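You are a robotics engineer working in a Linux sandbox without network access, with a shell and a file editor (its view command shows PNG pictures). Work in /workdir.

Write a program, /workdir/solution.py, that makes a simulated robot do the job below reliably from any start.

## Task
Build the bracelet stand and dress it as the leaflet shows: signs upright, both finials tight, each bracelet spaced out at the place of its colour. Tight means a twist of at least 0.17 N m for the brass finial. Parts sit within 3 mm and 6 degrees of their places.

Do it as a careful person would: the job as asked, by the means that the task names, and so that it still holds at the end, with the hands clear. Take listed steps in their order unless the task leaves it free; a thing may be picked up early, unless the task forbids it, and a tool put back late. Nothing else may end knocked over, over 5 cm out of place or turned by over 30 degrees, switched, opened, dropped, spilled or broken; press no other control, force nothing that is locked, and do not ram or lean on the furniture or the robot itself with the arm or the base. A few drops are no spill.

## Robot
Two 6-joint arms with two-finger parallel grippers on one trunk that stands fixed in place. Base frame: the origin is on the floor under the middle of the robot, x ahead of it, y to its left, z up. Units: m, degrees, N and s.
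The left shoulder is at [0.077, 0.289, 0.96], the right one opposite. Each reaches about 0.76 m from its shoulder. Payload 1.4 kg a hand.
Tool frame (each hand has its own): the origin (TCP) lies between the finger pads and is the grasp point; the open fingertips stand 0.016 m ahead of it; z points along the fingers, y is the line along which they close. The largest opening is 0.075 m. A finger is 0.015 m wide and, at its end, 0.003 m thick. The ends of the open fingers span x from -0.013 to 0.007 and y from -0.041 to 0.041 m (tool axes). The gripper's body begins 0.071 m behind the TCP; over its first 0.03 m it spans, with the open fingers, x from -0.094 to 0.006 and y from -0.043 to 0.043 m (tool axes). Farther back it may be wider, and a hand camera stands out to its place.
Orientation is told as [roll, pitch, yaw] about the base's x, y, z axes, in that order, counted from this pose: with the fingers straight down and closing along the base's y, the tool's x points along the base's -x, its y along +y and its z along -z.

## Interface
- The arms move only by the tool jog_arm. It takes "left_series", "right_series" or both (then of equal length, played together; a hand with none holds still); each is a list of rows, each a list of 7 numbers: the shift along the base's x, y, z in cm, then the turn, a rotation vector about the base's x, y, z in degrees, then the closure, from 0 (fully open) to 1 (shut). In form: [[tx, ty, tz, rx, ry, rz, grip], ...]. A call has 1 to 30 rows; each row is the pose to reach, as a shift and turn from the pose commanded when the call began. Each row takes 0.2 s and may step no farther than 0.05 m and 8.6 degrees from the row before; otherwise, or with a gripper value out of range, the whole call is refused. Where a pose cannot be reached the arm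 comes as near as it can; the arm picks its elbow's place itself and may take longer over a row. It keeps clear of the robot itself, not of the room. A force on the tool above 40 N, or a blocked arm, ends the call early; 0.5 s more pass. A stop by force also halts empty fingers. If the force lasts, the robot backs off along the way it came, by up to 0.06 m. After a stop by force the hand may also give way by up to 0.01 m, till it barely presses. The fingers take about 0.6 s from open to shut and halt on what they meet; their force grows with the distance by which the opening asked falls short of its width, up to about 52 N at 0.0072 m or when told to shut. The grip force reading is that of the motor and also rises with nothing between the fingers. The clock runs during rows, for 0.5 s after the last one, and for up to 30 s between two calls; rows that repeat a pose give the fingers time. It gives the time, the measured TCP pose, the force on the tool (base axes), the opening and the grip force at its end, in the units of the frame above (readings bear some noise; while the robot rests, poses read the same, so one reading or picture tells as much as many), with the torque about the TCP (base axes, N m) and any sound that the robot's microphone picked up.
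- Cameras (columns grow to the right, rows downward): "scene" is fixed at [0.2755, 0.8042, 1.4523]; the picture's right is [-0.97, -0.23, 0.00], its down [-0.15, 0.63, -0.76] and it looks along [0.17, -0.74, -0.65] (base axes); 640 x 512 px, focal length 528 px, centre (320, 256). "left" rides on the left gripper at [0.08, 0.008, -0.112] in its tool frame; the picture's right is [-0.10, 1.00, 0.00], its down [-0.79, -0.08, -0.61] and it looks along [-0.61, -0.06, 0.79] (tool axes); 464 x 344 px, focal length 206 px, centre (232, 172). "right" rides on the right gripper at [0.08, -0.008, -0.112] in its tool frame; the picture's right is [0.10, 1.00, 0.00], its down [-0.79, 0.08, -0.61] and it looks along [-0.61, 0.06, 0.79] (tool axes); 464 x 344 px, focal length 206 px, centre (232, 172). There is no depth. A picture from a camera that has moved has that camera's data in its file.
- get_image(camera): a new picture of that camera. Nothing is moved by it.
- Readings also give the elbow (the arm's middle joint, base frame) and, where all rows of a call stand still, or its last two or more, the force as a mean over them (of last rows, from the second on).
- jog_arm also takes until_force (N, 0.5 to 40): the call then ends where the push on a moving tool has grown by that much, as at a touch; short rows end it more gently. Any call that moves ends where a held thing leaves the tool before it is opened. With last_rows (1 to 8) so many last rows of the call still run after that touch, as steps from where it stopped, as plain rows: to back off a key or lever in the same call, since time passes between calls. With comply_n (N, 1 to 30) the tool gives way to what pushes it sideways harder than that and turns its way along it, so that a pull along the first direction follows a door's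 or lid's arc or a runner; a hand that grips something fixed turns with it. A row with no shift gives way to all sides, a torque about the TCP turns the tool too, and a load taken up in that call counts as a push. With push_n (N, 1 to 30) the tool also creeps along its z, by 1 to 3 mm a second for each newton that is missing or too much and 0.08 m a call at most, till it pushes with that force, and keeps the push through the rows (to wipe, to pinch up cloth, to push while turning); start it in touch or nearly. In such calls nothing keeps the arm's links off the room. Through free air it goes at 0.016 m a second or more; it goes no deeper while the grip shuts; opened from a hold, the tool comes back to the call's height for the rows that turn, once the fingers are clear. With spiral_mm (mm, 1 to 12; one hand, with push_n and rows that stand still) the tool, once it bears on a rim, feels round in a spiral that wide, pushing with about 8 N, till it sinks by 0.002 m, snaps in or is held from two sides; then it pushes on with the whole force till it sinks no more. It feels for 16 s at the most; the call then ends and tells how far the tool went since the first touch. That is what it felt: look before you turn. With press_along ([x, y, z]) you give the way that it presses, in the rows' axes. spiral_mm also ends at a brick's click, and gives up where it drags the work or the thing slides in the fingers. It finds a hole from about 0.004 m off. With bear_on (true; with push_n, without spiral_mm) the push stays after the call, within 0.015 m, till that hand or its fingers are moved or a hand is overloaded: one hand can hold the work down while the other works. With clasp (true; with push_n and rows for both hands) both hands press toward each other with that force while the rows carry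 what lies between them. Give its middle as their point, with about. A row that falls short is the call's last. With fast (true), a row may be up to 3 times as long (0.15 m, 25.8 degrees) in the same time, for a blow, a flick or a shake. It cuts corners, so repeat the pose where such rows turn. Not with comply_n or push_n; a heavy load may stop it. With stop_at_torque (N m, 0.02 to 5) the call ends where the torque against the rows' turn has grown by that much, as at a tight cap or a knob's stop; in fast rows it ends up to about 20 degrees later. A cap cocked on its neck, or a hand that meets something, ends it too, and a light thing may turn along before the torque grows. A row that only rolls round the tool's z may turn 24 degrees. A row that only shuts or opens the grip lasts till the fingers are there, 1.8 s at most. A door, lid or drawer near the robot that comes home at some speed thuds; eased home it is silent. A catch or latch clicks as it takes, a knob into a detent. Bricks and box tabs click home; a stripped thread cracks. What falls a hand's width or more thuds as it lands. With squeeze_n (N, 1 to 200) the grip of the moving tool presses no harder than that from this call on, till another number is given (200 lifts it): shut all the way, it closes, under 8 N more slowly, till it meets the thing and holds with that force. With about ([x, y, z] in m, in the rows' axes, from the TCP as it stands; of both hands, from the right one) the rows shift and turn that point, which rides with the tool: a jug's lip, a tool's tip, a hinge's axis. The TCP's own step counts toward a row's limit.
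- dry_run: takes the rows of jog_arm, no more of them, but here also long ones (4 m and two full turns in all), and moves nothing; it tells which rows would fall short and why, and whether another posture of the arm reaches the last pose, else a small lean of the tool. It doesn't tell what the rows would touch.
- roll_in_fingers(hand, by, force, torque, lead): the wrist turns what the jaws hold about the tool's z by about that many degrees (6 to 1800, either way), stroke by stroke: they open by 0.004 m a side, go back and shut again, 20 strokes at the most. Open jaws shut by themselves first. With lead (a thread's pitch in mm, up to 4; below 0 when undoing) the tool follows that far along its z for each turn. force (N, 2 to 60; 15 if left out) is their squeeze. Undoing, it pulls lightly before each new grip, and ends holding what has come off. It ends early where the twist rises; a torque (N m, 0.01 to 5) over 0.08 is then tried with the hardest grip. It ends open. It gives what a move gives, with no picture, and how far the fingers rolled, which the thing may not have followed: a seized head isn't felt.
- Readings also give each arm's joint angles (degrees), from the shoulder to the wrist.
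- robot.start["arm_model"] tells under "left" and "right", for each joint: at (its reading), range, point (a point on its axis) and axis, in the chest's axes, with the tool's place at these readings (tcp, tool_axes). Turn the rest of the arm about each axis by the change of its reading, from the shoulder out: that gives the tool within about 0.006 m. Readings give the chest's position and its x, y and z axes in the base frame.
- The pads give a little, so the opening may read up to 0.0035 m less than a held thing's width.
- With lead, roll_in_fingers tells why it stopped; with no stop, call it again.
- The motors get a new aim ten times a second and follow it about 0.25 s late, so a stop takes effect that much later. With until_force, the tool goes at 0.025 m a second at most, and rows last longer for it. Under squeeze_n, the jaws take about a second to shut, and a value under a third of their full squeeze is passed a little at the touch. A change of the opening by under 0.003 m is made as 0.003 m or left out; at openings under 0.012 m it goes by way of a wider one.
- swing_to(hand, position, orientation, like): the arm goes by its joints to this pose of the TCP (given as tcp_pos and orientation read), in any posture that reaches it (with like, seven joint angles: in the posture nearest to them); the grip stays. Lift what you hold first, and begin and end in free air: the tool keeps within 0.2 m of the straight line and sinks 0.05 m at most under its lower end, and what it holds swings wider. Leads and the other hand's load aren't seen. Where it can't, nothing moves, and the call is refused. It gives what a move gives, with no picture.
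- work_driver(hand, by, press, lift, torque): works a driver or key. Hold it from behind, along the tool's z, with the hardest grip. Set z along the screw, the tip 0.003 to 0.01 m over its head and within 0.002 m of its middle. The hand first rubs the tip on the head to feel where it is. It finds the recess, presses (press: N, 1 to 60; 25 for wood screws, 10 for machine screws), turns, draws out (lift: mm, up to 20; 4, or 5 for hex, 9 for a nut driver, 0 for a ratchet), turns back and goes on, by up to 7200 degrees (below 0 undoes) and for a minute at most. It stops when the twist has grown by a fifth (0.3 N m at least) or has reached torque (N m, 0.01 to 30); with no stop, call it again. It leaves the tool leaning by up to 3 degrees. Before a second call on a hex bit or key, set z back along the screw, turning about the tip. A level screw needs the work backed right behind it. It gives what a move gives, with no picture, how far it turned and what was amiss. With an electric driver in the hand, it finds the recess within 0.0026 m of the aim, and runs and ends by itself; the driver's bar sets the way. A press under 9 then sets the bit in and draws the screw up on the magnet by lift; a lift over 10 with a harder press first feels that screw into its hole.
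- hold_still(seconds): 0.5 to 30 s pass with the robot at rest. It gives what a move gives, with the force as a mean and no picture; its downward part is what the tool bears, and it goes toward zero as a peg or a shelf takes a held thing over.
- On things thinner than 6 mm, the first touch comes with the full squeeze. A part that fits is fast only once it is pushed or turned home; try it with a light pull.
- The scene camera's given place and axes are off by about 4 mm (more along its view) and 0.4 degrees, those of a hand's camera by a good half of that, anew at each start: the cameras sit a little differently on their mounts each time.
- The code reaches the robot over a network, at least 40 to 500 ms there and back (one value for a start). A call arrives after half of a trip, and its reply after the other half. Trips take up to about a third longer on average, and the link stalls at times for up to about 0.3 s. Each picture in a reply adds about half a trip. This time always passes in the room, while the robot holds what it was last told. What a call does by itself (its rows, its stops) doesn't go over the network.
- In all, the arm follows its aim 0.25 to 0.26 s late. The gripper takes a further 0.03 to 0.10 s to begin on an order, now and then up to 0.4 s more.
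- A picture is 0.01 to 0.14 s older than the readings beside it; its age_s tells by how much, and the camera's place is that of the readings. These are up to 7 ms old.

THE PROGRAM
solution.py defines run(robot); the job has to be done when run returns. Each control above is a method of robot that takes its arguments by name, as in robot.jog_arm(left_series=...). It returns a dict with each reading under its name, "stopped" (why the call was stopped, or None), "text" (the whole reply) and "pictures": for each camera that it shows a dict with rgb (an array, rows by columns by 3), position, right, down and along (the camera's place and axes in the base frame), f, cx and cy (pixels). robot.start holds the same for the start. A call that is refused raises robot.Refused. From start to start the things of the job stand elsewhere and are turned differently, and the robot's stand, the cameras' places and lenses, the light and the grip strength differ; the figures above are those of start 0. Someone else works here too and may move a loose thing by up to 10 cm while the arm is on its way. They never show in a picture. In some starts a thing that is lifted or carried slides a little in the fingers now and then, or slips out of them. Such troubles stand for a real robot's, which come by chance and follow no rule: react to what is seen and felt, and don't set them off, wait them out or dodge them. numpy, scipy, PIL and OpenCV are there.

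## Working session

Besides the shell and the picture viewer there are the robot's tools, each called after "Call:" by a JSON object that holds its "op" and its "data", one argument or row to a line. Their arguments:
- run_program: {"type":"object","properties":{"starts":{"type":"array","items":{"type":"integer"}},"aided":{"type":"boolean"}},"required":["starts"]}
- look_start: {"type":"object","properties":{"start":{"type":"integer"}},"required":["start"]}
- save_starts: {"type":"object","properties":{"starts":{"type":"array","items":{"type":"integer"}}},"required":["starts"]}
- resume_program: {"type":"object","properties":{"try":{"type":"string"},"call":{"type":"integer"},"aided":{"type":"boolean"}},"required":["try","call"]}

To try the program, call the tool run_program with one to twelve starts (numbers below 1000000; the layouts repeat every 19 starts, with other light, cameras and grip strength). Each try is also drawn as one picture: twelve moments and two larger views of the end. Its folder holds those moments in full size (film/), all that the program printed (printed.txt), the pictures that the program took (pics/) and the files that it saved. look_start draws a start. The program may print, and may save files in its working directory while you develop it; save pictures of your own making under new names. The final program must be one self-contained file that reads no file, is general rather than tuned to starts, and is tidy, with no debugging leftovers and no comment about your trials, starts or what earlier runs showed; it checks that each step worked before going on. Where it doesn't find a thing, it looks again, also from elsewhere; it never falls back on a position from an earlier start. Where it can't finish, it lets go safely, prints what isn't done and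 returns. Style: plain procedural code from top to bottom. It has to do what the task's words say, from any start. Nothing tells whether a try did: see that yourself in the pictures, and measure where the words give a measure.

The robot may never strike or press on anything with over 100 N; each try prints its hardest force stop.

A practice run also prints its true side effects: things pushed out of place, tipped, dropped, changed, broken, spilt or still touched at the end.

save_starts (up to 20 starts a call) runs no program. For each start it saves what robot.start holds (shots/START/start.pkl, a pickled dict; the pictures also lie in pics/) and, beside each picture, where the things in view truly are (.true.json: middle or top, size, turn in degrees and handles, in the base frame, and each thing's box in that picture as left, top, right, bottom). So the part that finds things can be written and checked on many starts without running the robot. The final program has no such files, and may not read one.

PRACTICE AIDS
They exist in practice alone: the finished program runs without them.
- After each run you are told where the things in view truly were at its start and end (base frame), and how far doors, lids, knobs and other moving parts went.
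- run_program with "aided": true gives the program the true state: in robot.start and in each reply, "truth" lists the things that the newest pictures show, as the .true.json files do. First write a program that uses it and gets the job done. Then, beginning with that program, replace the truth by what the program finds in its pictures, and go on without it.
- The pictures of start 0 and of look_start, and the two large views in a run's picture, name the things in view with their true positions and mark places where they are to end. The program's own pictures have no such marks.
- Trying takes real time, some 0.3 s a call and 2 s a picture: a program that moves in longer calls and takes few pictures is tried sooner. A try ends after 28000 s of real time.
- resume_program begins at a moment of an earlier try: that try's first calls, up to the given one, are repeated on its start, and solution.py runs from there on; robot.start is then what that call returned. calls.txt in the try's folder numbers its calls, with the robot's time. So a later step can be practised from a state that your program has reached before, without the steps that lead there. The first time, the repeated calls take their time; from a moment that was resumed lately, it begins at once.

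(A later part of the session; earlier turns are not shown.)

```bash
cd /workdir/dev; cat src/p2_shapes.py src/p5_room.py
```

```text
# ---------------------------------------------------------------- shapes of the things (sizes in mm)

TABLE_Z = 0.74
# Materials: mean and spread of log red/green, log blue/green and log brightness, each relative to the table top.
MATERIALS = {
    "table": (0.01, -0.01, -0.15, 0.02, 0.035, 0.35),
    "walnut": (0.35, -0.21, -0.95, 0.045, 0.05, 0.35),
    "oak": (0.25, -0.35, -0.7, 0.06, 0.08, 0.4),
    "brass": (0.27, -0.68, -0.9, 0.08, 0.22, 0.4),
    "velvet": (-0.03, 0.16, -1.05, 0.03, 0.045, 0.4),
    "grey": (0.02, 0.05, -0.9, 0.03, 0.04, 0.4),
    "pale": (0.0, 0.02, -0.3, 0.03, 0.04, 0.35),
    "paper": (-0.01, 0.1, 0.0, 0.03, 0.05, 0.3),
    "black": (0.08, 0.0, -2.1, 0.11, 0.1, 0.5),
    "red": (1.0, 0.0, -1.2, 0.25, 0.08, 0.35),
    "laced": (0.14, -0.22, -0.6, 0.07, 0.1, 0.45),
}
# On a bar, any colour but that of its velvet speaks for a bracelet.
MATERIAL = {name: k for k, name in enumerate([*MATERIALS, "not velvet"])}
AXES = np.eye(3)


def spaced(half, step):
    n = int(np.ceil(2 * half / step))
    return (np.arange(n) + 0.5) * 2 * half / n - half


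def block(size, centre, material, step=6):
    """A box as edge samples (point, direction, two face normals, outline only), skin samples, solid and opaque cores."""
    half, centre = np.array(size) / 2, np.array(centre, float)
    edges, skin = [], []
    for k in range(3):
        i, j = (k + 1) % 3, (k + 2) % 3
        for a in (-1, 1):
            for b in (-1, 1):
                corner = centre + a * half[i] * AXES[i] + b * half[j] * AXES[j]
                edges += [np.r_[corner + t * AXES[k], AXES[k], a * AXES[i], b * AXES[j], 0] for t in spaced(half[k], step)]
            skin += [np.r_[centre + a * half[k] * AXES[k] + u * AXES[i] + v * AXES[j], a * AXES[k], MATERIAL[material]]
                     for u in spaced(half[i], step) for v in spaced(half[j], step)]
    return {"edges": edges, "skin": skin, "solids": [(pose(p=centre), half, -1)], "cores": [(pose(p=centre), half)]}


def drum(radius, length, centre, axis, material, cap=None, wall=None, step=6):
    """The same for a cylinder along one axis, or for a tube with that wall."""
    centre, along = np.array(centre, float), AXES[axis]
    ray = lambda a: np.cos(a) * AXES[(axis + 1) % 3] + np.sin(a) * AXES[(axis + 2) % 3]
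    edges, skin = [], []
    for a in np.arange(32) * np.pi / 16:
        edges += [np.r_[centre + radius * ray(a) + t * along, along, ray(a - np.pi / 32), ray(a + np.pi / 32), 1]
                  for t in spaced(length / 2, 1.5 * step)]
    for r, out, paint in [(radius, 1, material)] + ([(radius - wall, -1, cap)] if wall else []):
        for a in spaced(np.pi, min(step / r, 0.4)):
            edges += [np.r_[centre + r * ray(a) + end * length / 2 * along, ray(a + np.pi / 2), end * along, out * ray(a), 0]
                      for end in (-1, 1)]
            skin += [np.r_[centre + r * ray(a) + t * along, out * ray(a), MATERIAL[paint]] for t in spaced(length / 2, step)]
    frame = lambda a, r: pose(np.array([ray(a), ray(a + np.pi / 2), along]).T, centre + r * ray(a))
    if wall:
        solid = (frame(0, 0), np.array([wall, wall, length]) / 2, radius - wall / 2)
        cores = [(frame(a, solid[2]), np.array([wall - 1, radius / 2, length]) / 2) for a in np.arange(12) * np.pi / 6]
    else:
        skin += [np.r_[centre + r * ray(a) + end * length / 2 * along, end * along, MATERIAL[cap or material]]
                 for end in (-1, 1) for r in spaced(radius / 2, step) + radius / 2 for a in spaced(np.pi, step / r)]
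        solid = (frame(0, 0), np.array([radius, radius, length / 2]), 0)
        cores = [(frame(a, 0), solid[1] * [0.69, 0.69, 1]) for a in (0, np.pi / 4)]
    return {"edges": edges, "skin": skin, "solids": [solid], "cores": cores}


def hole(size, centre, up, material, step=4):
    """The rim of a rectangular hole in a level face, and what is seen in it."""
    half, centre, normal = np.array(size) / 2, np.array(centre, float), up * AXES[2]
    edges = [np.r_[centre + a * half[1 - k] * AXES[1 - k] + t * AXES[k], AXES[k], normal, normal, 0]
             for k in (0, 1) for a in (-1, 1) for t in spaced(half[k], step)]
    skin = [np.r_[centre + [u, v, 0], normal, MATERIAL[material]]
            for u in spaced(half[0], step) for v in spaced(half[1], step)] if material else []
    return {"edges": edges, "skin": skin, "solids": [], "cores": [], "holes": [(pose(p=centre), np.r_[half, 1], -1)]}


def patch(piece):
    """Only the colour of a piece."""
    return {**piece, "edges": [], "solids": [], "cores": []}


def distance_to(solids, points):
    """Signed distance from points to the nearest solid: a box, or a cylinder or tube with that middle radius."""
    frames, halves, middles = solids
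    local = put(inv(frames), points)
    across = np.abs(np.hypot(local[..., :1], local[..., 1:2]) - middles[:, None, None]) * [1, 0]
    over = np.abs(np.where(middles[:, None, None] < 0, local, np.concatenate([across, local[..., 2:]], -1))) - halves[:, None]
    return (np.linalg.norm(np.maximum(over, 0), axis=-1) + np.minimum(over.max(-1), 0)).min(0)


def stacked(rows):
    """Rows of a pose and sizes in mm as one array for each column, in m."""
    frames, *sizes = map(np.array, zip(*rows))
    return pose(frames[:, :3, :3], frames[:, :3, 3] / 1000), *[size / 1000 for size in sizes]


def shape(*pieces):
    """Join pieces; skin that lies in a hole or against another piece is dropped."""
    order, skin = np.random.default_rng(0).permutation, []
    for piece in pieces:
        others = [solid for other in pieces if other is not piece for solid in other["solids"] + other.get("holes", [])]
        own = np.reshape(piece["skin"], (-1, 7))
        skin += list(own[distance_to(stacked(others), own[:, :3] / 1000) > 0.0001] if others else own)
    edges, skin = order([row for piece in pieces for row in piece["edges"]]), order(skin)
    edges[:, :3] /= 1000
    skin[:, :3] /= 1000
    frames, cores = stacked([core for piece in pieces for core in piece["cores"]])
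    return {"edges": edges, "skin": skin, "frames": frames, "cores": cores - 0.0003,
            "solids": stacked([solid for piece in pieces for solid in piece["solids"]]),
            "radius": np.linalg.norm(edges[:, :3], axis=1).max(), "middle": pose(p=(edges[:, :3].min(0) + edges[:, :3].max(0)) / 2)}


def finger_shape():
    """The outline of the open fingers as their camera sees it."""
    corners = np.array([[-41.6, 2, -23.3], [-26.2, 0.5, -8.1], [-9.7, 0.6, 14.9], [4.8, 0, 15], [4.8, 2.9, 15.4],
                        [4.8, 7.8, -11.6], [4.8, 15.1, -29.1], [4.8, 21.2, -43.8]]) + [0, 500 * FULL_OPEN, 0]
    edges = [np.r_[((a + b) / 2 + t * unit(b - a)) / 1000, unit(b - a), [0.6, 0, -0.8] * 2, 0]
             for side in (corners, corners * [1, -1, 1]) for a, b in zip(side, side[1:])
             for t in spaced(np.linalg.norm(b - a) / 2, 3)]
    return {"edges": np.array(edges), "frames": np.zeros((0, 4, 4)), "cores": np.zeros((0, 3))}


def post_shape(shaft):
    return shape(block((20, 20, shaft), (0, 0, shaft / 2), "oak"), block((14, 14, TENON), (0, 0, shaft + TENON / 2), "oak"),
                 drum(2.4, STUD, (0, 0, shaft + TENON + STUD / 2), 2, "brass", step=4))


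def sign_shape(material):
    return shape(block((4, 54, 54), (0, 0, 0), material, 5))


TENON, STUD, HUB = 44, 12, 46
SHAFT = {"short post": 71, "tall post": 156}
SOCKET_X = {"short post": -30, "tall post": 66}
SLOT_X, SLOT_Y = -86, {"cream sign": 64, "black sign": 0, "red sign": -64}
POCKET_X = (-72, -24, 24, 72)
SHAPES = {
    "base": shape(block((208, 204, 28), (0, 0, -14), "walnut", 8),
                  *[hole((21, 21), (x, 0, 0), 1, "black") for x in SOCKET_X.values()],
                  *[hole((5.2, 55.4), (SLOT_X, y, 0), 1, "black", 7) for y in SLOT_Y.values()]),
    "stand": shape(block((208, 204, 28), (0, 0, -14), "walnut", 50), block((6, 184, 34), (SLOT_X, 0, 17), "pale", 50),
                   *[block((66, 250, SHAFT[post] + 36), (x, 0, SHAFT[post] / 2 + 18), "velvet", 50) for post, x in SOCKET_X.items()]),
    "slab": shape(block((206, 206, 28), (0, 0, -14), "walnut", 8)),
    "bar": shape(block((36, HUB, HUB), (0, 0, 0), "oak"), *[hole((15, 15), (0, 0, 23 * up), up, None) for up in (-1, 1)],
                 *[drum(22, 107, (71.5 * end, 0, 0), 0, "velvet", "brass", step=8) for end in (-1, 1)]),
    "short post": post_shape(SHAFT["short post"]),
    "tall post": post_shape(SHAFT["tall post"]),
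    "collar": shape(*[block((40, 9, 9), (0, 15.5 * end, 0), "brass", 4) for end in (-1, 1)],
                    *[block((9, 40, 9), (15.5 * end, 0, 0), "brass", 4) for end in (-1, 1)]),
    "finial": shape(drum(12, 14.5, (0, 0, -3.75), 2, "brass", step=4), drum(8, 5, (0, 0, 6), 2, "brass", step=4),
                    hole((5, 5), (0, 0, -11), -1, "black", 2)),
    "cream sign": sign_shape("pale"),
    "black sign": sign_shape("black"),
    "red sign": sign_shape("red"),
    "bracelet": shape(drum(31.7, 19.5, (0, 0, 0), 0, "laced", "black", wall=2.4)),
    "hung bracelet": shape(drum(31.7, 19.5, (0, 0, 0), 0, "not velvet", "black", wall=2.4)),
    "tray": shape(block((210, 72, 16), (0, 0, 0), "grey", 8), *[hole((26, 54), (x, 0, 8), 1, "grey", 8) for x in POCKET_X]),
    "rack": shape(block((104, 72, 22), (0, 0, 0), "pale")),
    "holder": shape(block((44, 94, 30), (0, 0, 0), "pale")),
    "leaflet": shape(block((3, 420, 310), (0, 0, 155), "paper", 50), patch(block((3.4, 420, 10), (0, 0, 6), "paper", 8)),
                     patch(block((3, 420, 20), (0, 0, -15), "table", 10)),
                     {**block((200, 430, 315), (103, 0, 157), "paper", 200), "edges": [], "skin": []}),
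    "trunk": shape(block((370, 910, 36), (-20, 0, 839), "black", 50), block((90, 90, 900), (-100, 0, 1200), "black", 90)),
    "guard": shape(block((370, 910, 57), (-20, 0, 828.5), "black", 400)),
    "low clutter": shape(block((900, 1600, 75), (600, 0, 37), "table", 400)),
    "high clutter": shape(block((900, 1600, 75), (600, 0, 37), "table", 400), block((700, 1600, 215), (720, 0, 107), "table", 400),
                          block((300, 1600, 270), (870, 0, 135), "table", 400)),
    "fingers": finger_shape(),
}
# The ways in which each kind lies on the table, and the turn after which it looks the same.
POST_RESTS = {"upright": (shift(z=0.006), 90), "standing": (shift(), 90), "lying": (shift(z=0.01) @ spin(y=90), 360)}
SIGN_RESTS = {"upright": (shift(z=0.033), 180), "lying": (shift(z=0.002) @ spin(y=90), 360)}
RESTS = {
    "base": {"upright": (shift(z=0.028), 360)},
    "slab": {"upright": (shift(z=0.028), 90)},
    "bar": {"upright": (shift(z=0.023), 180), "lying": (shift(z=0.023) @ spin(x=90), 180)},
    "short post": POST_RESTS, "tall post": POST_RESTS,
    "collar": {"upright": (shift(z=0.0045), 90), "on edge": (shift(z=0.02) @ spin(y=90), 180)},
    "finial": {"upright": (shift(z=0.011), 1), "lying": (shift(z=0.012) @ spin(y=90), 360),
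               "upturned": (shift(z=0.011) @ spin(y=180), 1)},
    "cream sign": SIGN_RESTS, "black sign": SIGN_RESTS, "red sign": SIGN_RESTS,
    "bracelet": {"upright": (shift(z=0.035), 180), "lying": (shift(z=0.01) @ spin(y=90), 1)},
    "tray": {"upright": (shift(z=0.008), 180)},
    "leaflet": {"upright": (spin(y=31), 90)},
}


# ---------------------------------------------------------------- room to move

RANDOM = np.random.default_rng(3)
THINGS = {"trunk": {"kind": "trunk", "pose": np.eye(4), "state": "fixed"}}
# A finger row by row: tool z, the x where it begins, and its thickness (mm).
FINGER = [(16, -9, 3), (8, -14, 4.5), (0, -19, 6), (-10, -26, 8), (-20, -37, 11), (-30, -49, 15), (-40, -69, 19), (-48, -92, 22)]
FINGER_POINTS = np.array([[x, y, z, 0] for z, low, thick in FINGER for x in np.linspace(low, 6, 3 - low // 40) for y in (0, thick)]) / 1000
BODY_BALLS = np.array([[x, y, -86, 15] for x in (-79, -56, -32, -9) for y in (-28, 0, 28)]
                      + [[x, y, z, 0] for x in (-94, 6) for y in (-43, -21, 0, 21, 43) for z in (-71, -101)]
                      + [[-44, 0, z, 34] for z in (-115, -140, -166)] + [[x, 0, -122, 10] for x in (10, 30, 50)]) / 1000


def arm_balls(hand, q, width):
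    """Centres (..., n, 3) and radii of balls that cover an arm from the elbow to the fingertips,
    and the centres of the hand's balls as the robot itself reckons them."""
    elbow, knuckle, wrist, _ = chain(hand, q + ARMS[hand]["errors"][0])
    finger = FINGER_POINTS + [0, width / 2, 0, 0]
    own = np.vstack([finger, finger * [1, -1, 1, 1], BODY_BALLS, [0.085, 0.008 * SIDE[hand], -0.119, 0.02]])
    forearm = np.stack([elbow + part * (knuckle - elbow) for part in (0, 0.25, 0.5, 0.75, 1)], -2)
    centres = np.concatenate([put(true_tool(hand, q), own[:, :3]), put(wrist, [[-0.045, 0, 0], [0, 0, -0.037]]), forearm], -2)
    return centres, np.r_[own[:, 3], 0.04, 0.04, 0.06, 0.06, 0.055, 0.05, 0.05], put(forward(hand, q), own[:, :3])


def room_round(points, radii, skip=(), close=()):
    """The least distance from each set of points (..., n, 3) to the table and the things, up to 0.04 m.
    The things named as close are meant to be come near, so their distance counts for more."""
    flat, radii = points.reshape(-1, 3), np.broadcast_to(radii, points.shape[:-1]).ravel()
    room = np.full(len(flat), 0.04)
    if "table" not in skip:
        room = np.minimum(room, (flat[:, 2] - radii - TABLE_Z) * (8 if "table" in close else 1))
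    for name, thing in THINGS.items():
        if name not in skip and thing["state"] != "held":
            frames, halves, middles = SHAPES[thing["kind"]]["solids"]
            near = np.linalg.norm(flat - thing["pose"][:3, 3], axis=1) - radii < SHAPES[thing["kind"]]["radius"] + 0.04
            if near.any():
                apart = distance_to((thing["pose"] @ frames, halves, middles), flat[near]) - radii[near]
                room[near] = np.minimum(room[near], apart * (8 if name in close else 1))
    return room.reshape(points.shape[:-1]).min(-1, initial=0.04)


def arm_room(hand, q, width, skip=(), close=()):
    """The same for an arm, which also has to keep off both shoulders and the robot's guard round its trunk."""
    centres, radii, reckoned = arm_balls(hand, q, width)
    guard = distance_to(SHAPES["guard"]["solids"], reckoned.reshape(-1, 3)).reshape(reckoned.shape[:-1]) - radii[:-7] - 0.008
    other = np.linalg.norm(centres - shoulder(OTHER[hand]), axis=-1) - radii - 0.11
    own = np.linalg.norm(centres[..., :-5, :] - shoulder(hand), axis=-1) - radii[:-5] - 0.075
    return np.min([room_round(centres, radii, skip, close), other.min(-1), own.min(-1), guard.min(-1)], 0)


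def thing_room(kind, poses, skip=(), close=()):
    """The same for a thing at these poses."""
    form = SHAPES[kind]
    return room_round(put(poses, np.vstack([form["edges"][:90, :3], form["skin"][:40, :3]])), 0.0, skip, close)


def load_room(hand, q):
    """The room round an arm as it now grips, with what it holds."""
    arm = ARMS[hand]
    room = arm_room(hand, q, max(arm["width"], FULL_OPEN * (1 - arm["grip"])))
    return np.minimum(room, thing_room(THINGS[arm["held"]]["kind"], true_tool(hand, q) @ arm["hold"])) if arm["held"] else room


def strain(q):
    """How awkward a posture is; infinite if it is out of range."""
    margin = np.minimum(q - JOINT_RANGE[:, 0], JOINT_RANGE[:, 1] - q) - LEAST_BEND - [0, 0, 0, 0, 10, 0]
    cost = (np.maximum(1 - margin / 20, 0) ** 2).sum(-1) + (((q - [0, 30, 80, 40, 90, 0]) / [150, 150, 150, 200, 120, 250]) ** 2).sum(-1)
    return np.where((margin > 2.5).all(-1), cost, np.inf)


def is_free(hand, a, b, ends, wanted):
    """Whether the straight way between two postures has the wanted room, of which less is asked near the route's ends."""
    q = np.linspace(a, b, int(np.abs(b - a).max() / 1.5) + 2)
    asked = np.min([room - 0.003 + 0.002 * np.maximum(np.abs(q - end).max(1) - 3, 0) for end, room in ends], 0)
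    return all((load_room(hand, q[k::4]) > np.minimum(asked[k::4], wanted)).all() for k in range(min(4, len(q))))


def shortest_free(hand, nodes, ends, wanted):
    """The shortest free way from the first of these postures to the second by way of the others, or None."""
    lengths = np.linalg.norm((nodes[:, None] - nodes) * [1, 1, 1, 0.6, 0.6, 0.3], axis=-1) + 8
    free = set()
    for _ in range(300):
        before = dijkstra(lengths, indices=1, directed=False, return_predecessors=True)[1]
        if before[0] < 0:
            break
        way = [0]
        while way[-1] != 1:
            way.append(before[way[-1]])
        for i, j in zip(way, way[1:]):
            if (i, j) not in free and not is_free(hand, nodes[i], nodes[j], ends, wanted):
                lengths[i, j] = lengths[j, i] = np.inf
                break
            free.add((i, j))
        else:
            return list(nodes[way[1:]])
    return None


def roomy(hand, poses, wanted):
    """The postures for those of these tool poses that the arm reaches with the wanted room."""
    q = joints_for(hand, poses)
    q = q[np.isfinite(strain(q))]
    return q[load_room(hand, q) > wanted]


def route(hand, start, goal, wanted):
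    """Postures by which the arm gets from one posture to another with the wanted room; None if there are none.
    Ways that go up or back from both ends are tried first, then detours, and last ways high over everything."""
    ends = [(q, load_room(hand, q)) for q in (start, goal)]
    if is_free(hand, start, goal, ends, wanted):
        return [goal]
    exits = [moved(T, length * unit(way)) for T in true_tool(hand, np.array([start, goal])) for length in (0.03, 0.07, 0.12, 0.18, 0.25)
             for way in (AXES[2], -T[:3, 2], AXES[2] + 0.6 * unit((shoulder(hand) - T[:3, 3]) * [1, 1, 0]))]
    nodes = np.vstack([start, goal, roomy(hand, np.array(exits), 0.0)])
    first, second = RANDOM.choice(nodes, (2, 600))
    tools = true_tool(hand, first + RANDOM.random((600, 1)) * (second - first))
    steps = (RANDOM.normal(size=(600, 6)) * [50, 50, 60, 12, 12, 15] + [-20, 0, 50, 0, 0, 0]) * RANDOM.uniform(0.1, 1.6, (600, 1))
    detours = roomy(hand, pose(rot(steps[:, 3:]) @ tools[:, :3, :3], tools[:, :3, 3] + steps[:, :3] / 1000), wanted + 0.003)
    high = roomy(hand, np.array([moved(downward(heading, tilt), shoulder(hand) + rot(heading * AXES[2]) @ [reach, 0, 0.12])
                                 for heading in SIDE[hand] * np.arange(-75, 51, 25) for reach, tilt in ((0.26, 25), (0.42, 40))]), wanted)
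    for more in (detours[:0], detours[:25], high, np.vstack([high, detours[25:100]])):
        if corners := shortest_free(hand, np.vstack([nodes, more]), ends, wanted):
            return corners
    return None
```

```bash
cd /workdir/dev; cat src/pb_fit.py src/pd_job.py
```

```text
# ---------------------------------------------------------------- fitting parts together

# How a kind goes in: the corner that leads (mm), and along x and y: the tilt toward it, how far aside of its mate it comes down (mm)
# and the force (N) with which it then slides up to it. The last two are negative where the held part has the hole.
ENTRIES = {"sign": ((2, 27, -27), (14, 8), (1.2, 2.5, 0), (1.1, 1.4, 0)),
           "post": ((10, 10, 0), (8, 8), (3.5, 3.5, 0), (1, 1, 0)),
           "collar": ((11, 11, -4.5), (9, 9), (-2, -2, 0), (-1.2, -1.2, 0)),
           "bar": ((7.5, 7.5, -23), (8, 8), (-2.5, -2.5, 0), (-1.4, -1.4, 0)),
           "finial": ((2, 2, -11), (11, 11), (-1.8, -1.8, 0), (-1, -1, 0))}
WAYS = np.array([[1, 1, 0], [1, -1, 0], [-1, 1, 0], [-1, -1, 0]])
# A post leans in its socket by this share of its height before it resists.
POST_PLAY = 0.045
# The entry in stages: rows; shares of the way aside and of the mate's play; height (mm); shares of both tilts; shares of both
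# sideways forces; and the downward force (N).
ENTRY_STAGES = [(0, 1, 0, 4, 1, 1, 0, 0, 0), (4, 1, 0, -3, 1, 1, 0, 0, 0), (2, 1, 0, -3, 1, 1, 0, 0, 2.5),
                (4, -0.3, -1, -3, 1, 1, 1.2, 1.2, 2.5), (2, -0.3, -1, -4, 1, 1, 1.2, 1.2, 2.5),
                (5, -0.3, -1, -4, 0, 1, 1, 1.8, 2), (1, -0.3, -1, -4, 0, 1, 1, 1.8, 2),
                (6, -0.3, -1, -5, 0, 0, 0.7, 1.3, 2.5), (3, 0, -0.3, -6, 0, 0, 0.2, 0.3, 3.5)]


def stages(*keys):
    """Values, one a row, that go evenly from each key (rows, values...) to the next."""
    keys = np.array(keys, float)
    return np.stack([np.interp(np.arange(1, keys[:, 0].sum() + 1), np.cumsum(keys[:, 0]), column) for column in keys[:, 1:].T], -1)


def entry_poses(entry, mouth, way):
    """Poses of a part about the mouth of its place, row by row, the forces on its leading corner, and that corner."""
    corner, (along, across), aside, force, lean = entry
    rows, corner = stages(*ENTRY_STAGES), (way + UP) * corner / 1000
    places = rows[:, 2:3] * UP + (rows[:, 1:2] * lean - rows[:, :1] * aside) * way
    tilts = pose(rot(rows[:, [4, 3, 3]] * [-way[1] * across, way[0] * along, 0]))
    forces = (rows[:, [5, 6, 6]] * force * way) @ mouth[:3, :3].T - rows[:, 7:] * UP
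    return mouth @ pose(p=corner + places / 1000) @ tilts @ pose(p=-corner), forces, corner


def best_ways(hand, entry, mouth, post):
    """The corners toward which the held part can be tilted, first the one with the most room."""
    costs = []
    for way in WAYS:
        poses = entry_poses(entry, mouth, way)[0][::3]
        q = joints_for(hand, poses @ inv(ARMS[hand]["hold"]))
        room = min(arm_room(hand, q, ARMS[hand]["width"], [post]).min(),
                   thing_room(THINGS[ARMS[hand]["held"]]["kind"], poses, [post or "base"]).min())
        costs.append(strain(q).max() + 100 * max(0.015 - room, 0) if room > 0 else np.inf)
    dbg("ways", np.array(costs))
    return [WAYS[k] for k in np.argsort(costs) if np.isfinite(costs[k])]


def catch(robot, hand, entry, mouth, way):
    """Dip one corner into its mate, slide up to it and straighten, first one way and then the other.
    Gives how deep (m) the part then is."""
    poses, forces, corner = entry_poses(entry, mouth, way)
    carry(robot, hand, poses[0], 0.008)
    dbg("catch", way[:2], (put(inv(mouth) @ held_pose(hand), [corner])[0] - corner) * 1000)
    for part in np.split(np.arange(len(poses)), [6, 12, 18]):
        press(robot, hand, poses[part], np.c_[forces, 0 * forces][part], corner)
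        reached = put(inv(mouth) @ held_pose(hand), [corner])[0] - corner
        dbg("   ..", reached * 1000, turn_of(inv(mouth) @ held_pose(hand)))
        if (reached * way * np.sign(entry[3])).max() > 0.007 + entry[4] / 1000:
            return 0.0
    return -reached[2]


def entry_for(step):
    """A kind's entry, widened by how far (mm) its post leans at that height."""
    corner, tilts, aside, force = ENTRIES[step["family"]]
    lean = POST_PLAY * (SHAFT[step["post"]] + TENON * (step["family"] != "collar")) if step["post"] else 0
    return corner, tilts, np.array(aside) - lean / 2 * (step["family"] != "finial"), force, lean


def anchor(robot, hand, mate, picture=None):
    """The pose that takes a part of the stand from where it is noted to where this hand's camera sees it.
    The base stands in for a part that is hidden; if neither is there, the base counts as lost."""
    picture, thing, base = picture or snap(robot, hand), THINGS[mate], THINGS["base"]["pose"]
    if ARMS[hand]["held"]:
        see_hold(hand, picture)
    view = view_with_load(hand, picture, mate, "base")
    seen, share, count, _ = refine("base", base, [view], [3, 3, 2, 0.5, 0.5, 1], 5)
    offset, merit = seen @ inv(base) if share > 0.6 else np.eye(4), 0.0
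    dbg("base", off(offset @ thing["pose"], thing["pose"]), share, count)
    if mate != "base":
        seen, merit = track(thing["kind"], offset @ thing["pose"], [view], [2, 2, 1, 1, 1, 1.5])
        dbg("mate", off(seen @ shift(z=SHAFT.get(mate, 0) / 1000), thing["pose"] @ shift(z=SHAFT.get(mate, 0) / 1000)), merit)
        offset = seen @ inv(thing["pose"]) if merit > 0.4 else offset
    if count > 25 and share < 0.3 and merit < 0.25:
        THINGS["base"]["state"] = "guessed"
        raise RuntimeError("the base isn't where it was")
    return offset


def enter_mouth(robot, hand, goal, step):
    """Lead the held part into or over its mate, by another corner at each try. Gives how deep (m) it then is."""
    entry, mouth = entry_for(step), goal @ shift(z=step["depth"])
    if not (ways := best_ways(hand, entry, mouth, step["post"])):
        raise RuntimeError("no room to tilt it")
    if step["post"]:
        carry(robot, hand, mouth @ shift(z=0.004), 0.008)
    return catch(robot, hand, entry, mouth, ways[step["attempt"] % len(ways)])


def insert(robot, hand, P, step, mate):
    """Set a sign or post into the base, or a collar or bar over its post. Tells whether it went home.
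    One that has slid in the fingers unseen seems to stay high, so later tries allow for that."""
    goal = anchor(robot, hand, mate) @ P
    return enter_mouth(robot, hand, goal, step) > 0.006 and sink(robot, hand, goal, 5) < (0.016 if step["attempt"] > 1 else 0.003)


def withdraw(robot, hand, step):
    """Take the held part straight off its place, if it is there."""
    base, now = THINGS["base"]["pose"], held_pose(hand)
    place, out = (base @ step["place"])[:3, 3], base[:3, :3] @ step["out"]
    left = (place + out - now[:3, 3]) @ unit(out)
    if 0.002 < left < np.linalg.norm(out) + 0.03 and np.linalg.norm(np.cross(place - now[:3, 3], unit(out))) < 0.03:
        relax(robot, hand)
        if step["family"] == "bracelet":
            carry(robot, hand, now := moved(now, SAG + (place[2] - now[2, 3]) * UP), 0.006)
        carry(robot, hand, moved(now, left * unit(out)), 0.006)


def hang(robot, hand, P, step, mate):
    """Lower a bracelet onto its bar, and again with a corrected aim till it is at its place.
    The aim leaves out how far the bar has turned in its play, so that the bracelet draws it straight."""
    along, bias = THINGS["base"]["pose"][:3, :3] @ unit(step["out"]), np.zeros(3)
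    for left in range(6)[::-1]:
        offset = anchor(robot, hand, mate)
        goal = offset @ turned(P, -yaw_of(offset) * UP, THINGS[mate]["pose"][:3, 3])
        carry(robot, hand, moved(goal, -bias - 0.001 * UP), 0.004)
        miss = (held_pose(hand) - goal)[:3, 3] * [1, 1, 0]
        dbg("hung", off(held_pose(hand), goal), bias * 1000)
        if abs(miss @ along) < 0.0008 and np.linalg.norm(miss) < 0.0017 or not left:
            break
        bias += 0.7 * miss
        carry(robot, hand, moved(goal, 0.012 * along + SAG), 0.005)


def thread(robot, hand, P, step, mate):
    """Pass a bracelet over the end of its bar and along to its place. Tells whether it went on."""
    out, goal = THINGS["base"]["pose"][:3, :3] @ step["out"], moved(anchor(robot, hand, mate) @ P, SAG)
    carry(robot, hand, moved(goal, out - 0.008 * unit(out)), 0.008)
    dbg("mouth", off(held_pose(hand), moved(goal, out)))
    carry(robot, hand, moved(goal, 0.012 * unit(out)), 0.008)
    if (held_pose(hand) - goal)[:3, 3] @ unit(out) > 0.018:
        return False
    hang(robot, hand, P, step, mate)
    return True


# ---------------------------------------------------------------- the job

# How often a held part is tried at its place, and how often a step is taken up.
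ATTEMPTS, TRIES = 6, 18


def built():
    return ["base"] + [name for name, thing in THINGS.items() if thing["state"] == "placed"]


def spare_for(step):
    return 0.007 if step["family"] == "sign" else 0.016


def mate_of(step):
    P = THINGS["base"]["pose"] @ step["place"]
    return min((name for name in built() if THINGS[name]["kind"] == step["mate"]), key=lambda name: gap(THINGS[name]["pose"], P)[0])


def stations_on_stand(name, step, grasps):
    base, close = THINGS["base"]["pose"], [] if step["family"] == "bracelet" else built()
    return stations(name, base @ step["place"], grasps, base[:3, :3] @ step["out"], spare_for(step), close, 0.012)


def suits(name, step):
    thing = THINGS[name]
    return step["part"] in (name, thing["kind"]) and thing["state"] != "placed" and thing.get("misfit", "") != step["post"]


def best_pick(step):
    """The part that is fetched for a step, the (hand, grasp) that serves both to pick it up and to fit it, if there is one,
    and its stations where it lies and on the stand."""
    options = []
    for name in [name for name in THINGS if suits(name, step)]:
        wanted = stations_on_stand(name, step, grasps_of(name, True))
        picks = picks_of(name, usable(wanted))
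        key, cost = cheapest(picks, wanted)
        options.append((min(cost, 100) + 100 * (not wanted), name, key, picks, wanted))
    return min(options, key=lambda option: option[0])[1:]


def stretch_for(step, todo):
    """Where the base has to stand for a step."""
    base = THINGS["base"]
    if step["family"] != "sign" or stands_in(FAR):
        return FAR if step["family"] == "sign" else NEAR
    now = base["pose"]
    relocate("base", now if stands_in(NEAR) else on_plan(places_in(NEAR)[6]), "loose")
    fine = all(best_pick(other)[1] for other in todo if other["family"] == "sign")
    relocate("base", now, "loose")
    return NEAR if fine else FAR


def fetch(robot, step):
    """Pick up a part for this step with a grasp that also serves at its place, or make such a grasp possible."""
    name, key, picks, wanted = best_pick(step)
    if not wanted:
        raise RuntimeError("no hand can put it in its place")
    if key:
        take(robot, name, key, picks[key])
    else:
        park(robot, name, wanted, [plan_of(THINGS["base"]["pose"])])


def try_fit(robot, hand, P, step):
    """One try at bringing the held part to its place and fitting it. Tells whether it worked."""
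    fit = {"bracelet": thread, "finial": set_on_stud}.get(step["family"], insert)
    hover = moved(P, THINGS["base"]["pose"][:3, :3] @ step["out"] + SAG * (fit is thread))
    try:
        travel(robot, hand, joints_for(hand, hover @ inv(ARMS[hand]["hold"])))
        dbg("MARK", "hover " + step["part"], hand, P)
        return fit(robot, hand, P, step, mate_of(step))
    except mishaps(robot) as trouble:
        if has_lost(hand) or not is_all_known():
            raise
        print(f"{step['part']}: {trouble}")
        return fit is set_on_stud and gap(held_pose(hand), P)[0] < 0.02 and is_fast(robot, hand, mate_of(step))


def deliver(robot, hand, step):
    """Take the held part to its place and fit it, or else put it down.
    One that has failed more than once may have turned in the fingers unseen, so it is then looked at anew."""
    arm, name, base = ARMS[hand], ARMS[hand]["held"], THINGS["base"]["pose"]
    for step["attempt"] in range(ATTEMPTS + 1):
        withdraw(robot, hand, step)
        if step["attempt"] == ATTEMPTS or not suits(name, step) or not (found := stations_on_stand(name, step, {(hand, 0): arm["grasp"]})):
            break
        _, P, back, _ = found[hand, 0]
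        if try_fit(robot, hand, P, step):
            step.update(by=name, turns=0.0, resisted=0)
            return let_go(robot, hand, P, back, spare_for(step), "placed")
    park(robot, name, stations_on_stand(name, step, grasps_of(name, True)) or any_fitting(name), [plan_of(base)])
    if step["attempt"] > 1:
        THINGS[name].update(state="guessed", rest=None)


def rehang(robot, step):
    """Take a bracelet that hangs beside its place, and hang it anew. The hand on its side has the better view of it."""
    name, place = step["by"], THINGS["base"]["pose"] @ step["place"]
    close = [other for other in built() if THINGS[other]["kind"] != "finial" and abs(miss_of(step, THINGS[other]["pose"])[1]) < 0.02]
    if not (found := stations(name, THINGS[name]["pose"], grasps_of(name, True), SAG, 0.01, close)):
        raise RuntimeError("no hand can shift it")
    key = min(found, key=lambda key: found[key][0] + (key[0] != nearer_hand(step["place"][:3, 3])))
    if take(robot, name, key, found[key], SAG):
        P = min(place @ HANDLING["bracelet"][2], key=lambda P: gap(P, held_pose(key[0]))[1])
        hang(robot, key[0], P, step, mate_of(step))
        let_go(robot, key[0], P, found[key][2], 0.01, "placed")


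def miss_of(step, T):
    """How far (m) a part at this pose is from its place, in that place's axes; a bracelet's x runs along its bar."""
    return (inv(THINGS["base"]["pose"] @ step["place"]) @ T)[:3, 3]


def skew_of(step, T):
    """The angle between a bracelet's axis and that of its bar."""
    return np.degrees(np.arccos(min(abs((THINGS["base"]["pose"] @ step["place"])[:3, 0] @ T[:3, 0]), 1)))


def is_seated(step, T):
    """Whether a part at this pose is in its place; for a bracelet, anywhere on its half of the bar will do."""
    slack = {"bracelet": [0.085, 0.01, 0.007], "finial": [0.009, 0.009, 0.008], "bar": [0.009, 0.009, 0.003]}
    return (np.abs(miss_of(step, T)) < slack.get(step["family"], [0.004, 0.004, 0.003])).all()


def review(steps):
    """Open the steps whose part is no longer placed, and count a part as placed that has dropped into its place."""
    for step in steps:
        if step["by"] and THINGS[step["by"]]["state"] != "placed":
            step["by"] = None
        if not step["by"] and not any(suits(name, step) for name in THINGS):
            for thing in THINGS.values():
                thing.pop("misfit", None)
        for name, thing in THINGS.items():
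            if not step["by"] and suits(name, step) and thing["state"] == "loose" and is_seated(step, thing["pose"]):
                step["by"], thing["state"] = name, "placed"


def fit_part(step, offset, view):
    """A placed part's pose in a view that shows the stand off by that much; None if it isn't there.
    A bracelet is also sought all along its half of the bar."""
    thing, place = THINGS[step["by"]], THINGS["base"]["pose"] @ step["place"]
    starts, spread, trust, least = [thing["pose"]], [2] * 6, 0.08, 0.3
    if step["family"] == "bracelet":
        others, spread, trust, least = np.array([T for T in hanging_poses() if is_seated(step, T)]), [5, 1, 0.5, 1, 1, 7], 0.0, 0.32
        starts += [others[np.argmax(np.array([1, 2]) @ likeness("hung bracelet", offset @ others, [view]))]] if len(others) else []
    fits = [track(form_of(thing), offset @ T, [view], spread, offset @ pose(place[:3, :3], middle_of(thing["kind"], T)), trust)
            for T in starts]
    seen, merit = fits[-1] if fits[-1][1] > fits[0][1] + 0.1 else fits[0]
    dbg("CHECK", step["by"], 1000 * miss_of(step, inv(offset) @ seen), skew_of(step, inv(offset) @ seen), merit, fits[0][1], fits[-1][1])
    return inv(offset) @ seen if merit > least and is_seated(step, inv(offset) @ seen) else None


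def see_part(robot, step):
    """The pose of a placed part, seen from where the nearer hand is or else from other sides; None if it isn't there.
    A part that has passed before is measured from two sides."""
    name, views, fits, twice = step["by"], [], [], step["passed"] > 0
    centre = middle_of(THINGS[name]["kind"], THINGS[name]["pose"])
    hand = min(SIDE, key=lambda side: gap(tool_of(side), THINGS[name]["pose"])[0])
    axis = (THINGS["base"]["pose"] @ step["place"])[:3, 0] * (step["family"] == "bracelet")
    for again in range(3 + twice):
        across = abs(unit((tool_of(hand) @ camera_on(hand))[:3, 3] - centre) @ axis) < 0.65
        near = across and not again and not twice and np.linalg.norm(tool_of(hand)[:3, 3] - centre) < 0.13
        hand = hand if near else nearer_hand(centre)
        if view := glance(robot, hand) if near else look_at(robot, hand, centre, 0.19, views, [name], axis):
            views.append(view)
            seen = fit_part(step, anchor(robot, hand, mate_of(step), view["picture"]), view_with_load(hand, view["picture"], name))
            fits += [] if seen is None else [seen]
        if len(fits) > twice:
            break
    return blend(fits[0], fits[-1], [0.5])[0] if fits else None


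def is_in_place(robot, step):
    """Look whether a part is where it belongs. A bracelet that hangs beside its place or askew is hung anew."""
    name, seen = step["by"], see_part(robot, step)
    dbg("TRUE", step)
    if seen is None:
        THINGS[name]["state"] = "guessed"
        find_again(robot, name)
        review([step])
        return bool(step["by"]) and step["family"] != "bracelet"
    if step["family"] == "bracelet" and (abs(miss_of(step, seen)[0]) > 0.0015 + 0.0003 * step["passed"] or skew_of(step, seen) > 3.5):
        THINGS[name]["pose"] = seen
        rehang(robot, step)
        return False
    return True


def next_step(todo):
    """The first step that is open; of those that the leaflet shows together, one that is begun goes first."""
    held = holding() and ARMS[holding()]["held"]
    begun = lambda step: step["by"] or held and suits(held, step)
    return next((step for step in todo if step["family"] == todo[0]["family"] != "bracelet" and begun(step)), todo[0])


def make_ready(robot, step, todo):
    """Stand the base where a step needs it as long as it can be gripped, and clear the room round it before the first bar."""
    kinds = [THINGS[name]["kind"] for name in built()]
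    if not set(kinds) & set(POSTS):
        place_base(robot, stretch_for(step, todo))
    if step["family"] == "bar" and "bar" not in kinds:
        clear_round(robot)


def advance(robot, step, todo):
    """Do the next thing that a step needs; if its part won't go on, its mate is checked again. Tells whether the step is then done."""
    if not step["by"] and not holding():
        make_ready(robot, step, todo)
    if not step["by"] and not holding() and is_all_known():
        fetch(robot, step)
    if not step["by"] and holding():
        deliver(robot, holding(), step)
        if step["attempt"] == ATTEMPTS and step["post"]:
            todo.insert(0, THINGS[mate_of(step)]["step"])
    if step["by"] and step["family"] == "finial" and step["resisted"] < 2:
        tighten(robot, step, mate_of(step))
    return bool(step["by"]) and is_in_place(robot, step)


def assemble(robot, todo):
    """Work through the steps, with further tries after any mishap; those that are done leave the list."""
    while todo and todo[0]["tries"] < TRIES:
        todo[0]["tries"] += 1
        dbg("MARK", "step " + todo[0]["part"], todo)
        try:
            recover(robot)
            review(todo)
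            if advance(robot, step := next_step(todo), todo):
                step["passed"], THINGS[step["by"]]["step"] = step["passed"] + 1, step
                todo[:] = [other for other in todo if other is not step]
        except mishaps(robot) as trouble:
            print(f"{todo[0]['part']}: {trouble}")


def check_bracelets(robot, steps, todo):
    """Go over the bracelets again till none has to be touched, since hanging one may shift another."""
    for _ in range(4):
        if todo or all(step["tries"] == 1 < step["passed"] for step in steps):
            return
        for step in sorted(steps, key=lambda step: step["place"][1, 3] > 0):
            step["tries"] = 0
            todo.append(step)
        assemble(robot, todo)


def stand_clear(robot, todo):
    """Put down what is still held, and take both arms away from the stand."""
    for _ in range(4):
        try:
            recover(robot, False)
            if hand := holding():
                for step in todo[:1]:
                    withdraw(robot, hand, step)
                put_aside(robot, ARMS[hand]["held"], [plan_of(THINGS["base"]["pose"])])
            for hand in SIDE:
                make_way(robot, hand)
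            return
        except mishaps(robot) as trouble:
            print(trouble)
    if hand := holding():
        grip(robot, hand, FULL_OPEN)


def run(robot):
    steps = leaflet_steps()
    todo = list(steps)
    for arm in ARMS.values():
        arm.update(grip=0.0, held=None)
    note(robot.start)
    try:
        for hand in SIDE:
            swing(robot, hand, posture(hand, *SURVEY[0]))
        get_bearings(robot)
        assemble(robot, todo)
        check_bracelets(robot, [step for step in steps if step["family"] == "bracelet"], todo)
    except (LookupError, *mishaps(robot)) as trouble:
        print(trouble)
    stand_clear(robot, todo)
    print("Not done: " + ", ".join(step["part"] for step in todo) if todo else "The stand is built and dressed.")
```

```bash
cd /workdir/dev; cat src/p8_plan.py
```

```text
# ---------------------------------------------------------------- choosing grasps

PAD = np.array([[-0.002, 0, 0.007]])
UP = np.array([0.0, 0.0, 1.0])
TILTS = range(-30, 51, 10)


def pinches(frame, x, low, tilts, width, cost=0.0):
    """Grasps from above in a frame of the thing, with the pads at x and the fingertips down to that height (mm)."""
    grasps = []
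    for tilt in tilts:
        tool = downward(0, tilt)
        place = [x / 1000 - put(tool, PAD)[0, 0], 0, low / 1000 - put(tool, FINGER_POINTS[:24, :3])[:, 2].min()]
        grasps.append((frame @ moved(tool, place), width / 1000, cost + 0.3 * (tilt / 50) ** 2))
    return grasps


def from_lying(x, low, width):
    """Grasps of a lying thing, at that place along it, with which it can also be held upright."""
    return pinches(spin(y=-90), x, low, (-35, -30), width, 0.3) + pinches(spin(y=90), -x, low, (45, 50), width, 0.3)


def along_lying(x, low, width):
    """Grasps of a lying thing by which it can be shifted or tipped."""
    return [grasp for end in (-1, 1) for grasp in pinches(spin(y=-90 * end), x * end, low, (-20, 0, 20, 35), width)]


# For each kind: the grasps (tool pose on the thing, width, cost) by which it is fitted, those by which it is only shifted,
# the turns that leave it alike, and the squeeze (N).
HANDLING = {
    **{sign: (pinches(spin(), 0, 4, TILTS, 54) + pinches(spin(), 0, 11, TILTS, 54, 0.3) + from_lying(15, -1.3, 54),
              along_lying(0, -1.3, 54)
              + [grasp for yaw in (90, -90) for grasp in pinches(spin(y=90) @ spin(z=yaw), 0, -1.3, (0, 25, 45), 54)],
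              turns(2, 180), 200) for sign in SLOT_Y},
    **{post: (pinches(spin(), 0, shaft - 18, TILTS, 20) + from_lying(shaft - 14, -8, 20),
              along_lying(0.6 * shaft, -8, 20), turns(2, 90), 200) for post, shaft in SHAFT.items()},
    "collar": (pinches(spin(), 0, -3.3, TILTS, 40) + pinches(spin(), -12, -3.3, (45, 50), 40),
               pinches(spin(y=-90), 0, 0, TILTS, 40) + pinches(spin(y=90), 0, 0, TILTS, 40), turns(2, 90), 200),
    "bar": (pinches(spin(), 0, -6, TILTS, 46),
            [grasp for roll in range(-40, 121, 20) for x in (-70, -34, 34, 70)
             for grasp in pinches(spin(x=roll), x, -10, (0, 25, 45), 44, abs(x) / 30)], turns(2, 180), 200),
    "finial": (pinches(spin(), 0, -9, TILTS, 24) + from_lying(2, -9, 24),
               along_lying(1, -9, 24) + pinches(spin(y=180), 0, -5, (-35, -20, 0, 20, 35, 50), 24), turns(2, 15), 200),
    "bracelet": (pinches(spin(), 0, -8, TILTS, 65) + pinches(spin(y=90), 0, -8.3, (-40, -35, -30, 0, 20, 35, 45, 50), 65),
                 [grasp for yaw in (90, -90) for grasp in pinches(shift(z=0.0305) @ spin(z=yaw), 0, -7, (-20, 0, 20), 19.5, 1)]
                 + [grasp for y in (-0.031, 0.031) for grasp in pinches(shift(y=y) @ spin(y=90), 0, -4, (-30, -15, 0, 20, 40), 6, 1)],
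                 np.vstack([turns(0, 15), spin(z=180) @ turns(0, 15)]), 20),
}
# The ways in which a kind is put down on the table, if not just upright, and how unsteady each is.
PARKED = {"bracelet": {"lying": 0, "upright": 1}, "finial": {"upright": 0, "lying": 1},
          **dict.fromkeys(SHAFT, {"lying": 0, "standing": 0.5}), **dict.fromkeys(SLOT_Y, {"lying": 0})}
HOLDERS = ["rack", "holder", "tray 1", "tray 2"]
LIFT = 0.04 * UP


def grasps_of(name, fitting=False):
    """The grasps of a thing by (hand, number); all, or only those by which it is fitted. Those that were tried cost more."""
    grasps = sum(HANDLING[THINGS[name]["kind"]][:2 - fitting], [])
    return {(hand, g): (hold, width, price + THINGS[name]["tried"].count((hand, g)) / 2)
            for hand in SIDE for g, (hold, width, price) in enumerate(grasps)}


def line(poses, step, count):
    """For each pose, poses along a straight way that begins there."""
    return moved(poses[..., None, :, :], np.linspace(0, 1, count)[:, None] * np.asarray(step)[..., None, :])


def stations(name, P, grasps, out=LIFT, spare=0.02, close=HOLDERS, give=0.0):
    """Those of the grasps by which a thing can be held at a pose and moved free by the shift out, and with which the hand
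    can come or go with the fingers open by the spare width. To press, the arm is aimed lower by its give.
    Fingers that move along a bracelet's axis may drag it, which costs more.
    Gives for each its cost, the thing's pose, the empty hand's shift and the grasp."""
    thing, alike, best = THINGS[name], HANDLING[THINGS[name]["kind"]][2], {}
    close, count = [name, "table", *close], int(np.linalg.norm(out) / 0.02) + 2
    THINGS[name] = {**thing, "pose": P, "state": "loose"}
    for (hand, g), (hold, width, price) in grasps.items():
        poses, opening = P @ alike, min(width + spare, FULL_OPEN)
        T = poses @ hold
        poses = poses[np.isfinite(strain(joints_for(hand, T))) & (T[:, 2, 2] < -0.2) & on_table(put(T, PAD)[:, 0], 0.012)]
        if len(poses):
            poses = poses[arm_room(hand, joints_for(hand, poses @ hold), opening, (), close) > 0.003]
        if len(poses) and give:
            poses = poses[arm_room(hand, joints_for(hand, moved(poses @ hold, -give * UP)), width, ["table", *THINGS]) > 0.003]
        if not len(poses):
            continue
        T = poses @ hold
        up = unit(UP - T[:, 2:3, 1] * T[:, :3, 1])
        backs = 0.07 * np.stack([-T[:, :3, 2], unit(up - T[:, :3, 2]), up], 1)
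        carried, empty = joints_for(hand, line(T, out, count)), joints_for(hand, line(T[:, None], backs, 5))
        drag = 20 * np.abs(backs[..., :2] @ P[:2, 0]) * (thing["kind"] == "bracelet")
        costs = strain(carried).max(-1)[:, None] + 0.3 * strain(empty).max(-1) + drag + price
        k, b = np.unravel_index(np.argsort(costs, None)[:min(12, np.isfinite(costs).sum())], costs.shape)
        room = np.minimum(arm_room(hand, carried[k], width, [name], close).min(-1), arm_room(hand, empty[k, b], opening, (), close).min(-1))
        totals = costs[k, b] + np.maximum(0.02 - room, 0) * 60
        if (room > 0.003).any():
            pick = np.argmin(np.where(room > 0.003, totals, np.inf))
            best[hand, g] = (totals[pick], poses[k[pick]], backs[k[pick], b[pick]], (hold, width, price))
    THINGS[name] = thing
    return best


def supports(name):
    """The holders, and whatever a thing lies on or against."""
    others = [other for other in THINGS if other != name]
    touches = lambda other: thing_room(THINGS[name]["kind"], THINGS[name]["pose"], ["table", *set(THINGS) - {other}]) < 0.003
    return HOLDERS + list(filter(touches, others))


def picks_of(name, grasps):
    """The stations at which a thing can be picked up where it is."""
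    return stations(name, THINGS[name]["pose"], grasps, close=supports(name))


def stations_later(name, P, grasps, rows):
    """The stations at a pose once the whole stand is built where these plan rows end."""
    base = THINGS["base"]
    THINGS["base"] = {**base, "kind": "stand", "pose": on_plan(rows[-1])}
    found = stations(name, P, grasps)
    THINGS["base"] = base
    return found


def cheapest(first, second):
    """The (hand, grasp) that serves best at two stations, and its cost."""
    costs = [(key, first[key][0] + second[key][0]) for key in first if key in second]
    return min(costs, key=lambda entry: entry[1], default=(None, np.inf))


def usable(found):
    return {key: station[3] for key, station in found.items()}


def free_spots(name, keep_clear):
    """Poses on the table with much room round a thing, within easy reach and off the plan rows that the base will pass.
    Gives the way it lies and the pose, roughly the best first."""
    kind, spots = THINGS[name]["kind"], []
    x, y = np.meshgrid(np.arange(TABLE[0, 0] + 0.03, 0.62, 0.025), np.arange(-0.6, 0.61, 0.025))
    places = np.c_[x.ravel(), y.ravel(), np.full(x.size, TABLE_Z)]
    reach = np.hypot(places[:, 0] - shoulder("left")[0], np.abs(places[:, 1]) - shoulder("left")[1])
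    for rest, unsteady in PARKED.get(kind, {"upright": 0}).items():
        resting, period = RESTS[kind][rest]
        resting = moved(resting, middle_of(kind, resting) * [-1, -1, 0] - 0.0025 * ((kind, rest) == ("bracelet", "upright")) * UP)
        for yaw in np.arange(0, max(period, 90), 15):
            poses = moved(spin(z=yaw) @ resting, places)
            points = put(poses, SHAPES[kind]["edges"][:40, :3])
            off_way = sweep_room(keep_clear, points.reshape(-1, 3)).reshape(len(poses), -1).min(1)
            room = np.minimum(room_round(points, 0.0, [name, "table"]), off_way)
            costs = 100 * (0.04 - room) + 10 * np.abs(reach - 0.37) + 2 * np.linalg.norm(places - THINGS[name]["pose"][:3, 3], axis=1)
            free = (room > 0.012) & on_table(points, 0.02 + 0.04 * unsteady).all(1) & (reach > 0.22)
            spots += zip((costs + unsteady + 0.5 * np.log(RANDOM.random(len(costs))))[free], [rest] * free.sum(), poses[free])
    return [spot[1:] for spot in sorted(spots, key=lambda spot: spot[0])]


def askew(kind, P, limit):
    """Poses from which a thing drops into about this one: just above the table, and tipped by up to that many degrees."""
    axes = [axis for axis in P[:3, :3].T if abs(axis[2]) < 0.5]
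    poses = [turned(P, part * limit * axis, middle_of(kind, P)) for part in (0.5, -0.5, 1, -1) for axis in axes]
    poses = [moved(T, (TABLE_Z + RANDOM.uniform(0.004, 0.014) - put(T, SHAPES[kind]["edges"][:, :3])[:, 2].min()) * UP) for T in poses]
    return [T for T in poses if middle_of(kind, T)[2] < middle_of(kind, P)[2] + 0.04]


def plan_parking(name, picks, wanted, keep_clear):
    """A spot where a thing can be put with one of the grasps that pick it up, and be taken with one of the wanted ones.
    If need be it is let go askew, or only brought to lie in another way. Gives the (hand, grasp), the station
    at that spot and the way it then lies, which is None if it has to drop into it."""
    thing, spots = THINGS[name], free_spots(name, keep_clear)
    for limit, final, count in ((0, True, 200), (34, True, 100), (34, False, 60), (90, False, 60)):
        plans = []
        for k, (rest, P) in enumerate([spot for spot in spots if final or thing["state"] == "held" or spot[0] != thing["rest"]][:count]):
            takes = stations_later(name, P, usable(wanted), keep_clear) if final else {}
            for T in [] if final and not takes else askew(thing["kind"], P, limit) if limit else [P]:
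                if puts := stations(name, T, usable(picks)):
                    key, cost = cheapest(picks, puts)
                    cost += k / 40 + gap(T, P)[1] / 20 + (cheapest(takes, wanted)[1] if final else 0)
                    plans.append((cost, key, puts[key], None if limit else rest))
                    break
            if len(plans) == 5:
                break
        if plans:
            return min(plans, key=lambda plan: plan[0])[1:]
    raise RuntimeError("no spot to put the " + name)


# ---------------------------------------------------------------- the stand as the leaflet shows it

SOCKET_DEPTH, SLOT_DEPTH = 22, 22
# A bracelet hangs this much below the middle of its bar.
SAG = 0.0073 * UP
POSTS = list(SOCKET_X)
# Bracelets in the leaflet's order: the post whose bar they hang on, and how far to the left of it (mm).
BRACELETS = {"yellow": ("short post", -45), "teal": ("short post", 45), "purple": ("short post", -90), "orange": ("short post", 90),
             "white": ("tall post", -45), "red": ("tall post", 45), "blue": ("tall post", -90), "green": ("tall post", 90)}


def leaflet_steps():
    """The leaflet's steps, one for each part: the kind or name that is fitted, the kind that takes it, its pose on the base,
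    how deep it goes in or on, and the shift (in the base's axes) that takes it well off."""
    top = {post: SHAFT[post] - SOCKET_DEPTH for post in POSTS}
    rows = [(sign, "base", [SLOT_X, SLOT_Y[sign], 27 - SLOT_DEPTH], 0, SLOT_DEPTH, 12 * UP)
            for sign in ("black sign", "red sign", "cream sign")]
    rows += [(post, "base", [SOCKET_X[post], 0, -SOCKET_DEPTH], 0, SOCKET_DEPTH, 12 * UP) for post in POSTS[::-1]]
    rows += [("collar", post, [SOCKET_X[post], 0, 4.5], 0, top[post], (TENON + STUD + 10) * UP) for post in POSTS[::-1]]
    rows += [("bar", post, [SOCKET_X[post], 0, top[post] + HUB / 2], 90, TENON, (STUD + 10) * UP) for post in POSTS]
    rows += [("finial", "bar", [SOCKET_X[post], 0, top[post] + HUB + 11], 0, TENON + STUD - HUB, 10 * UP) for post in POSTS[::-1]]
    rows += [(colour + " bracelet", "bar", [SOCKET_X[post], y, top[post] + HUB / 2 - 1000 * SAG[2]], 90, 0,
              (np.sign(y) * 150 - y) * AXES[1]) for colour, (post, y) in BRACELETS.items()]
    posts = lambda mate, x: None if mate == "base" else POSTS[list(SOCKET_X.values()).index(x)]
    return [{"part": part, "family": part.split()[-1], "mate": mate, "post": posts(mate, place[0]),
             "place": moved(spin(z=yaw), np.array(place) / 1000), "depth": depth / 1000, "out": (depth * UP + clear) / 1000,
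             "by": None, "passed": 0, "tries": 0, "attempt": 0, "turns": 0.0, "resisted": 0}
            for part, mate, place, yaw, depth, clear in rows]
```

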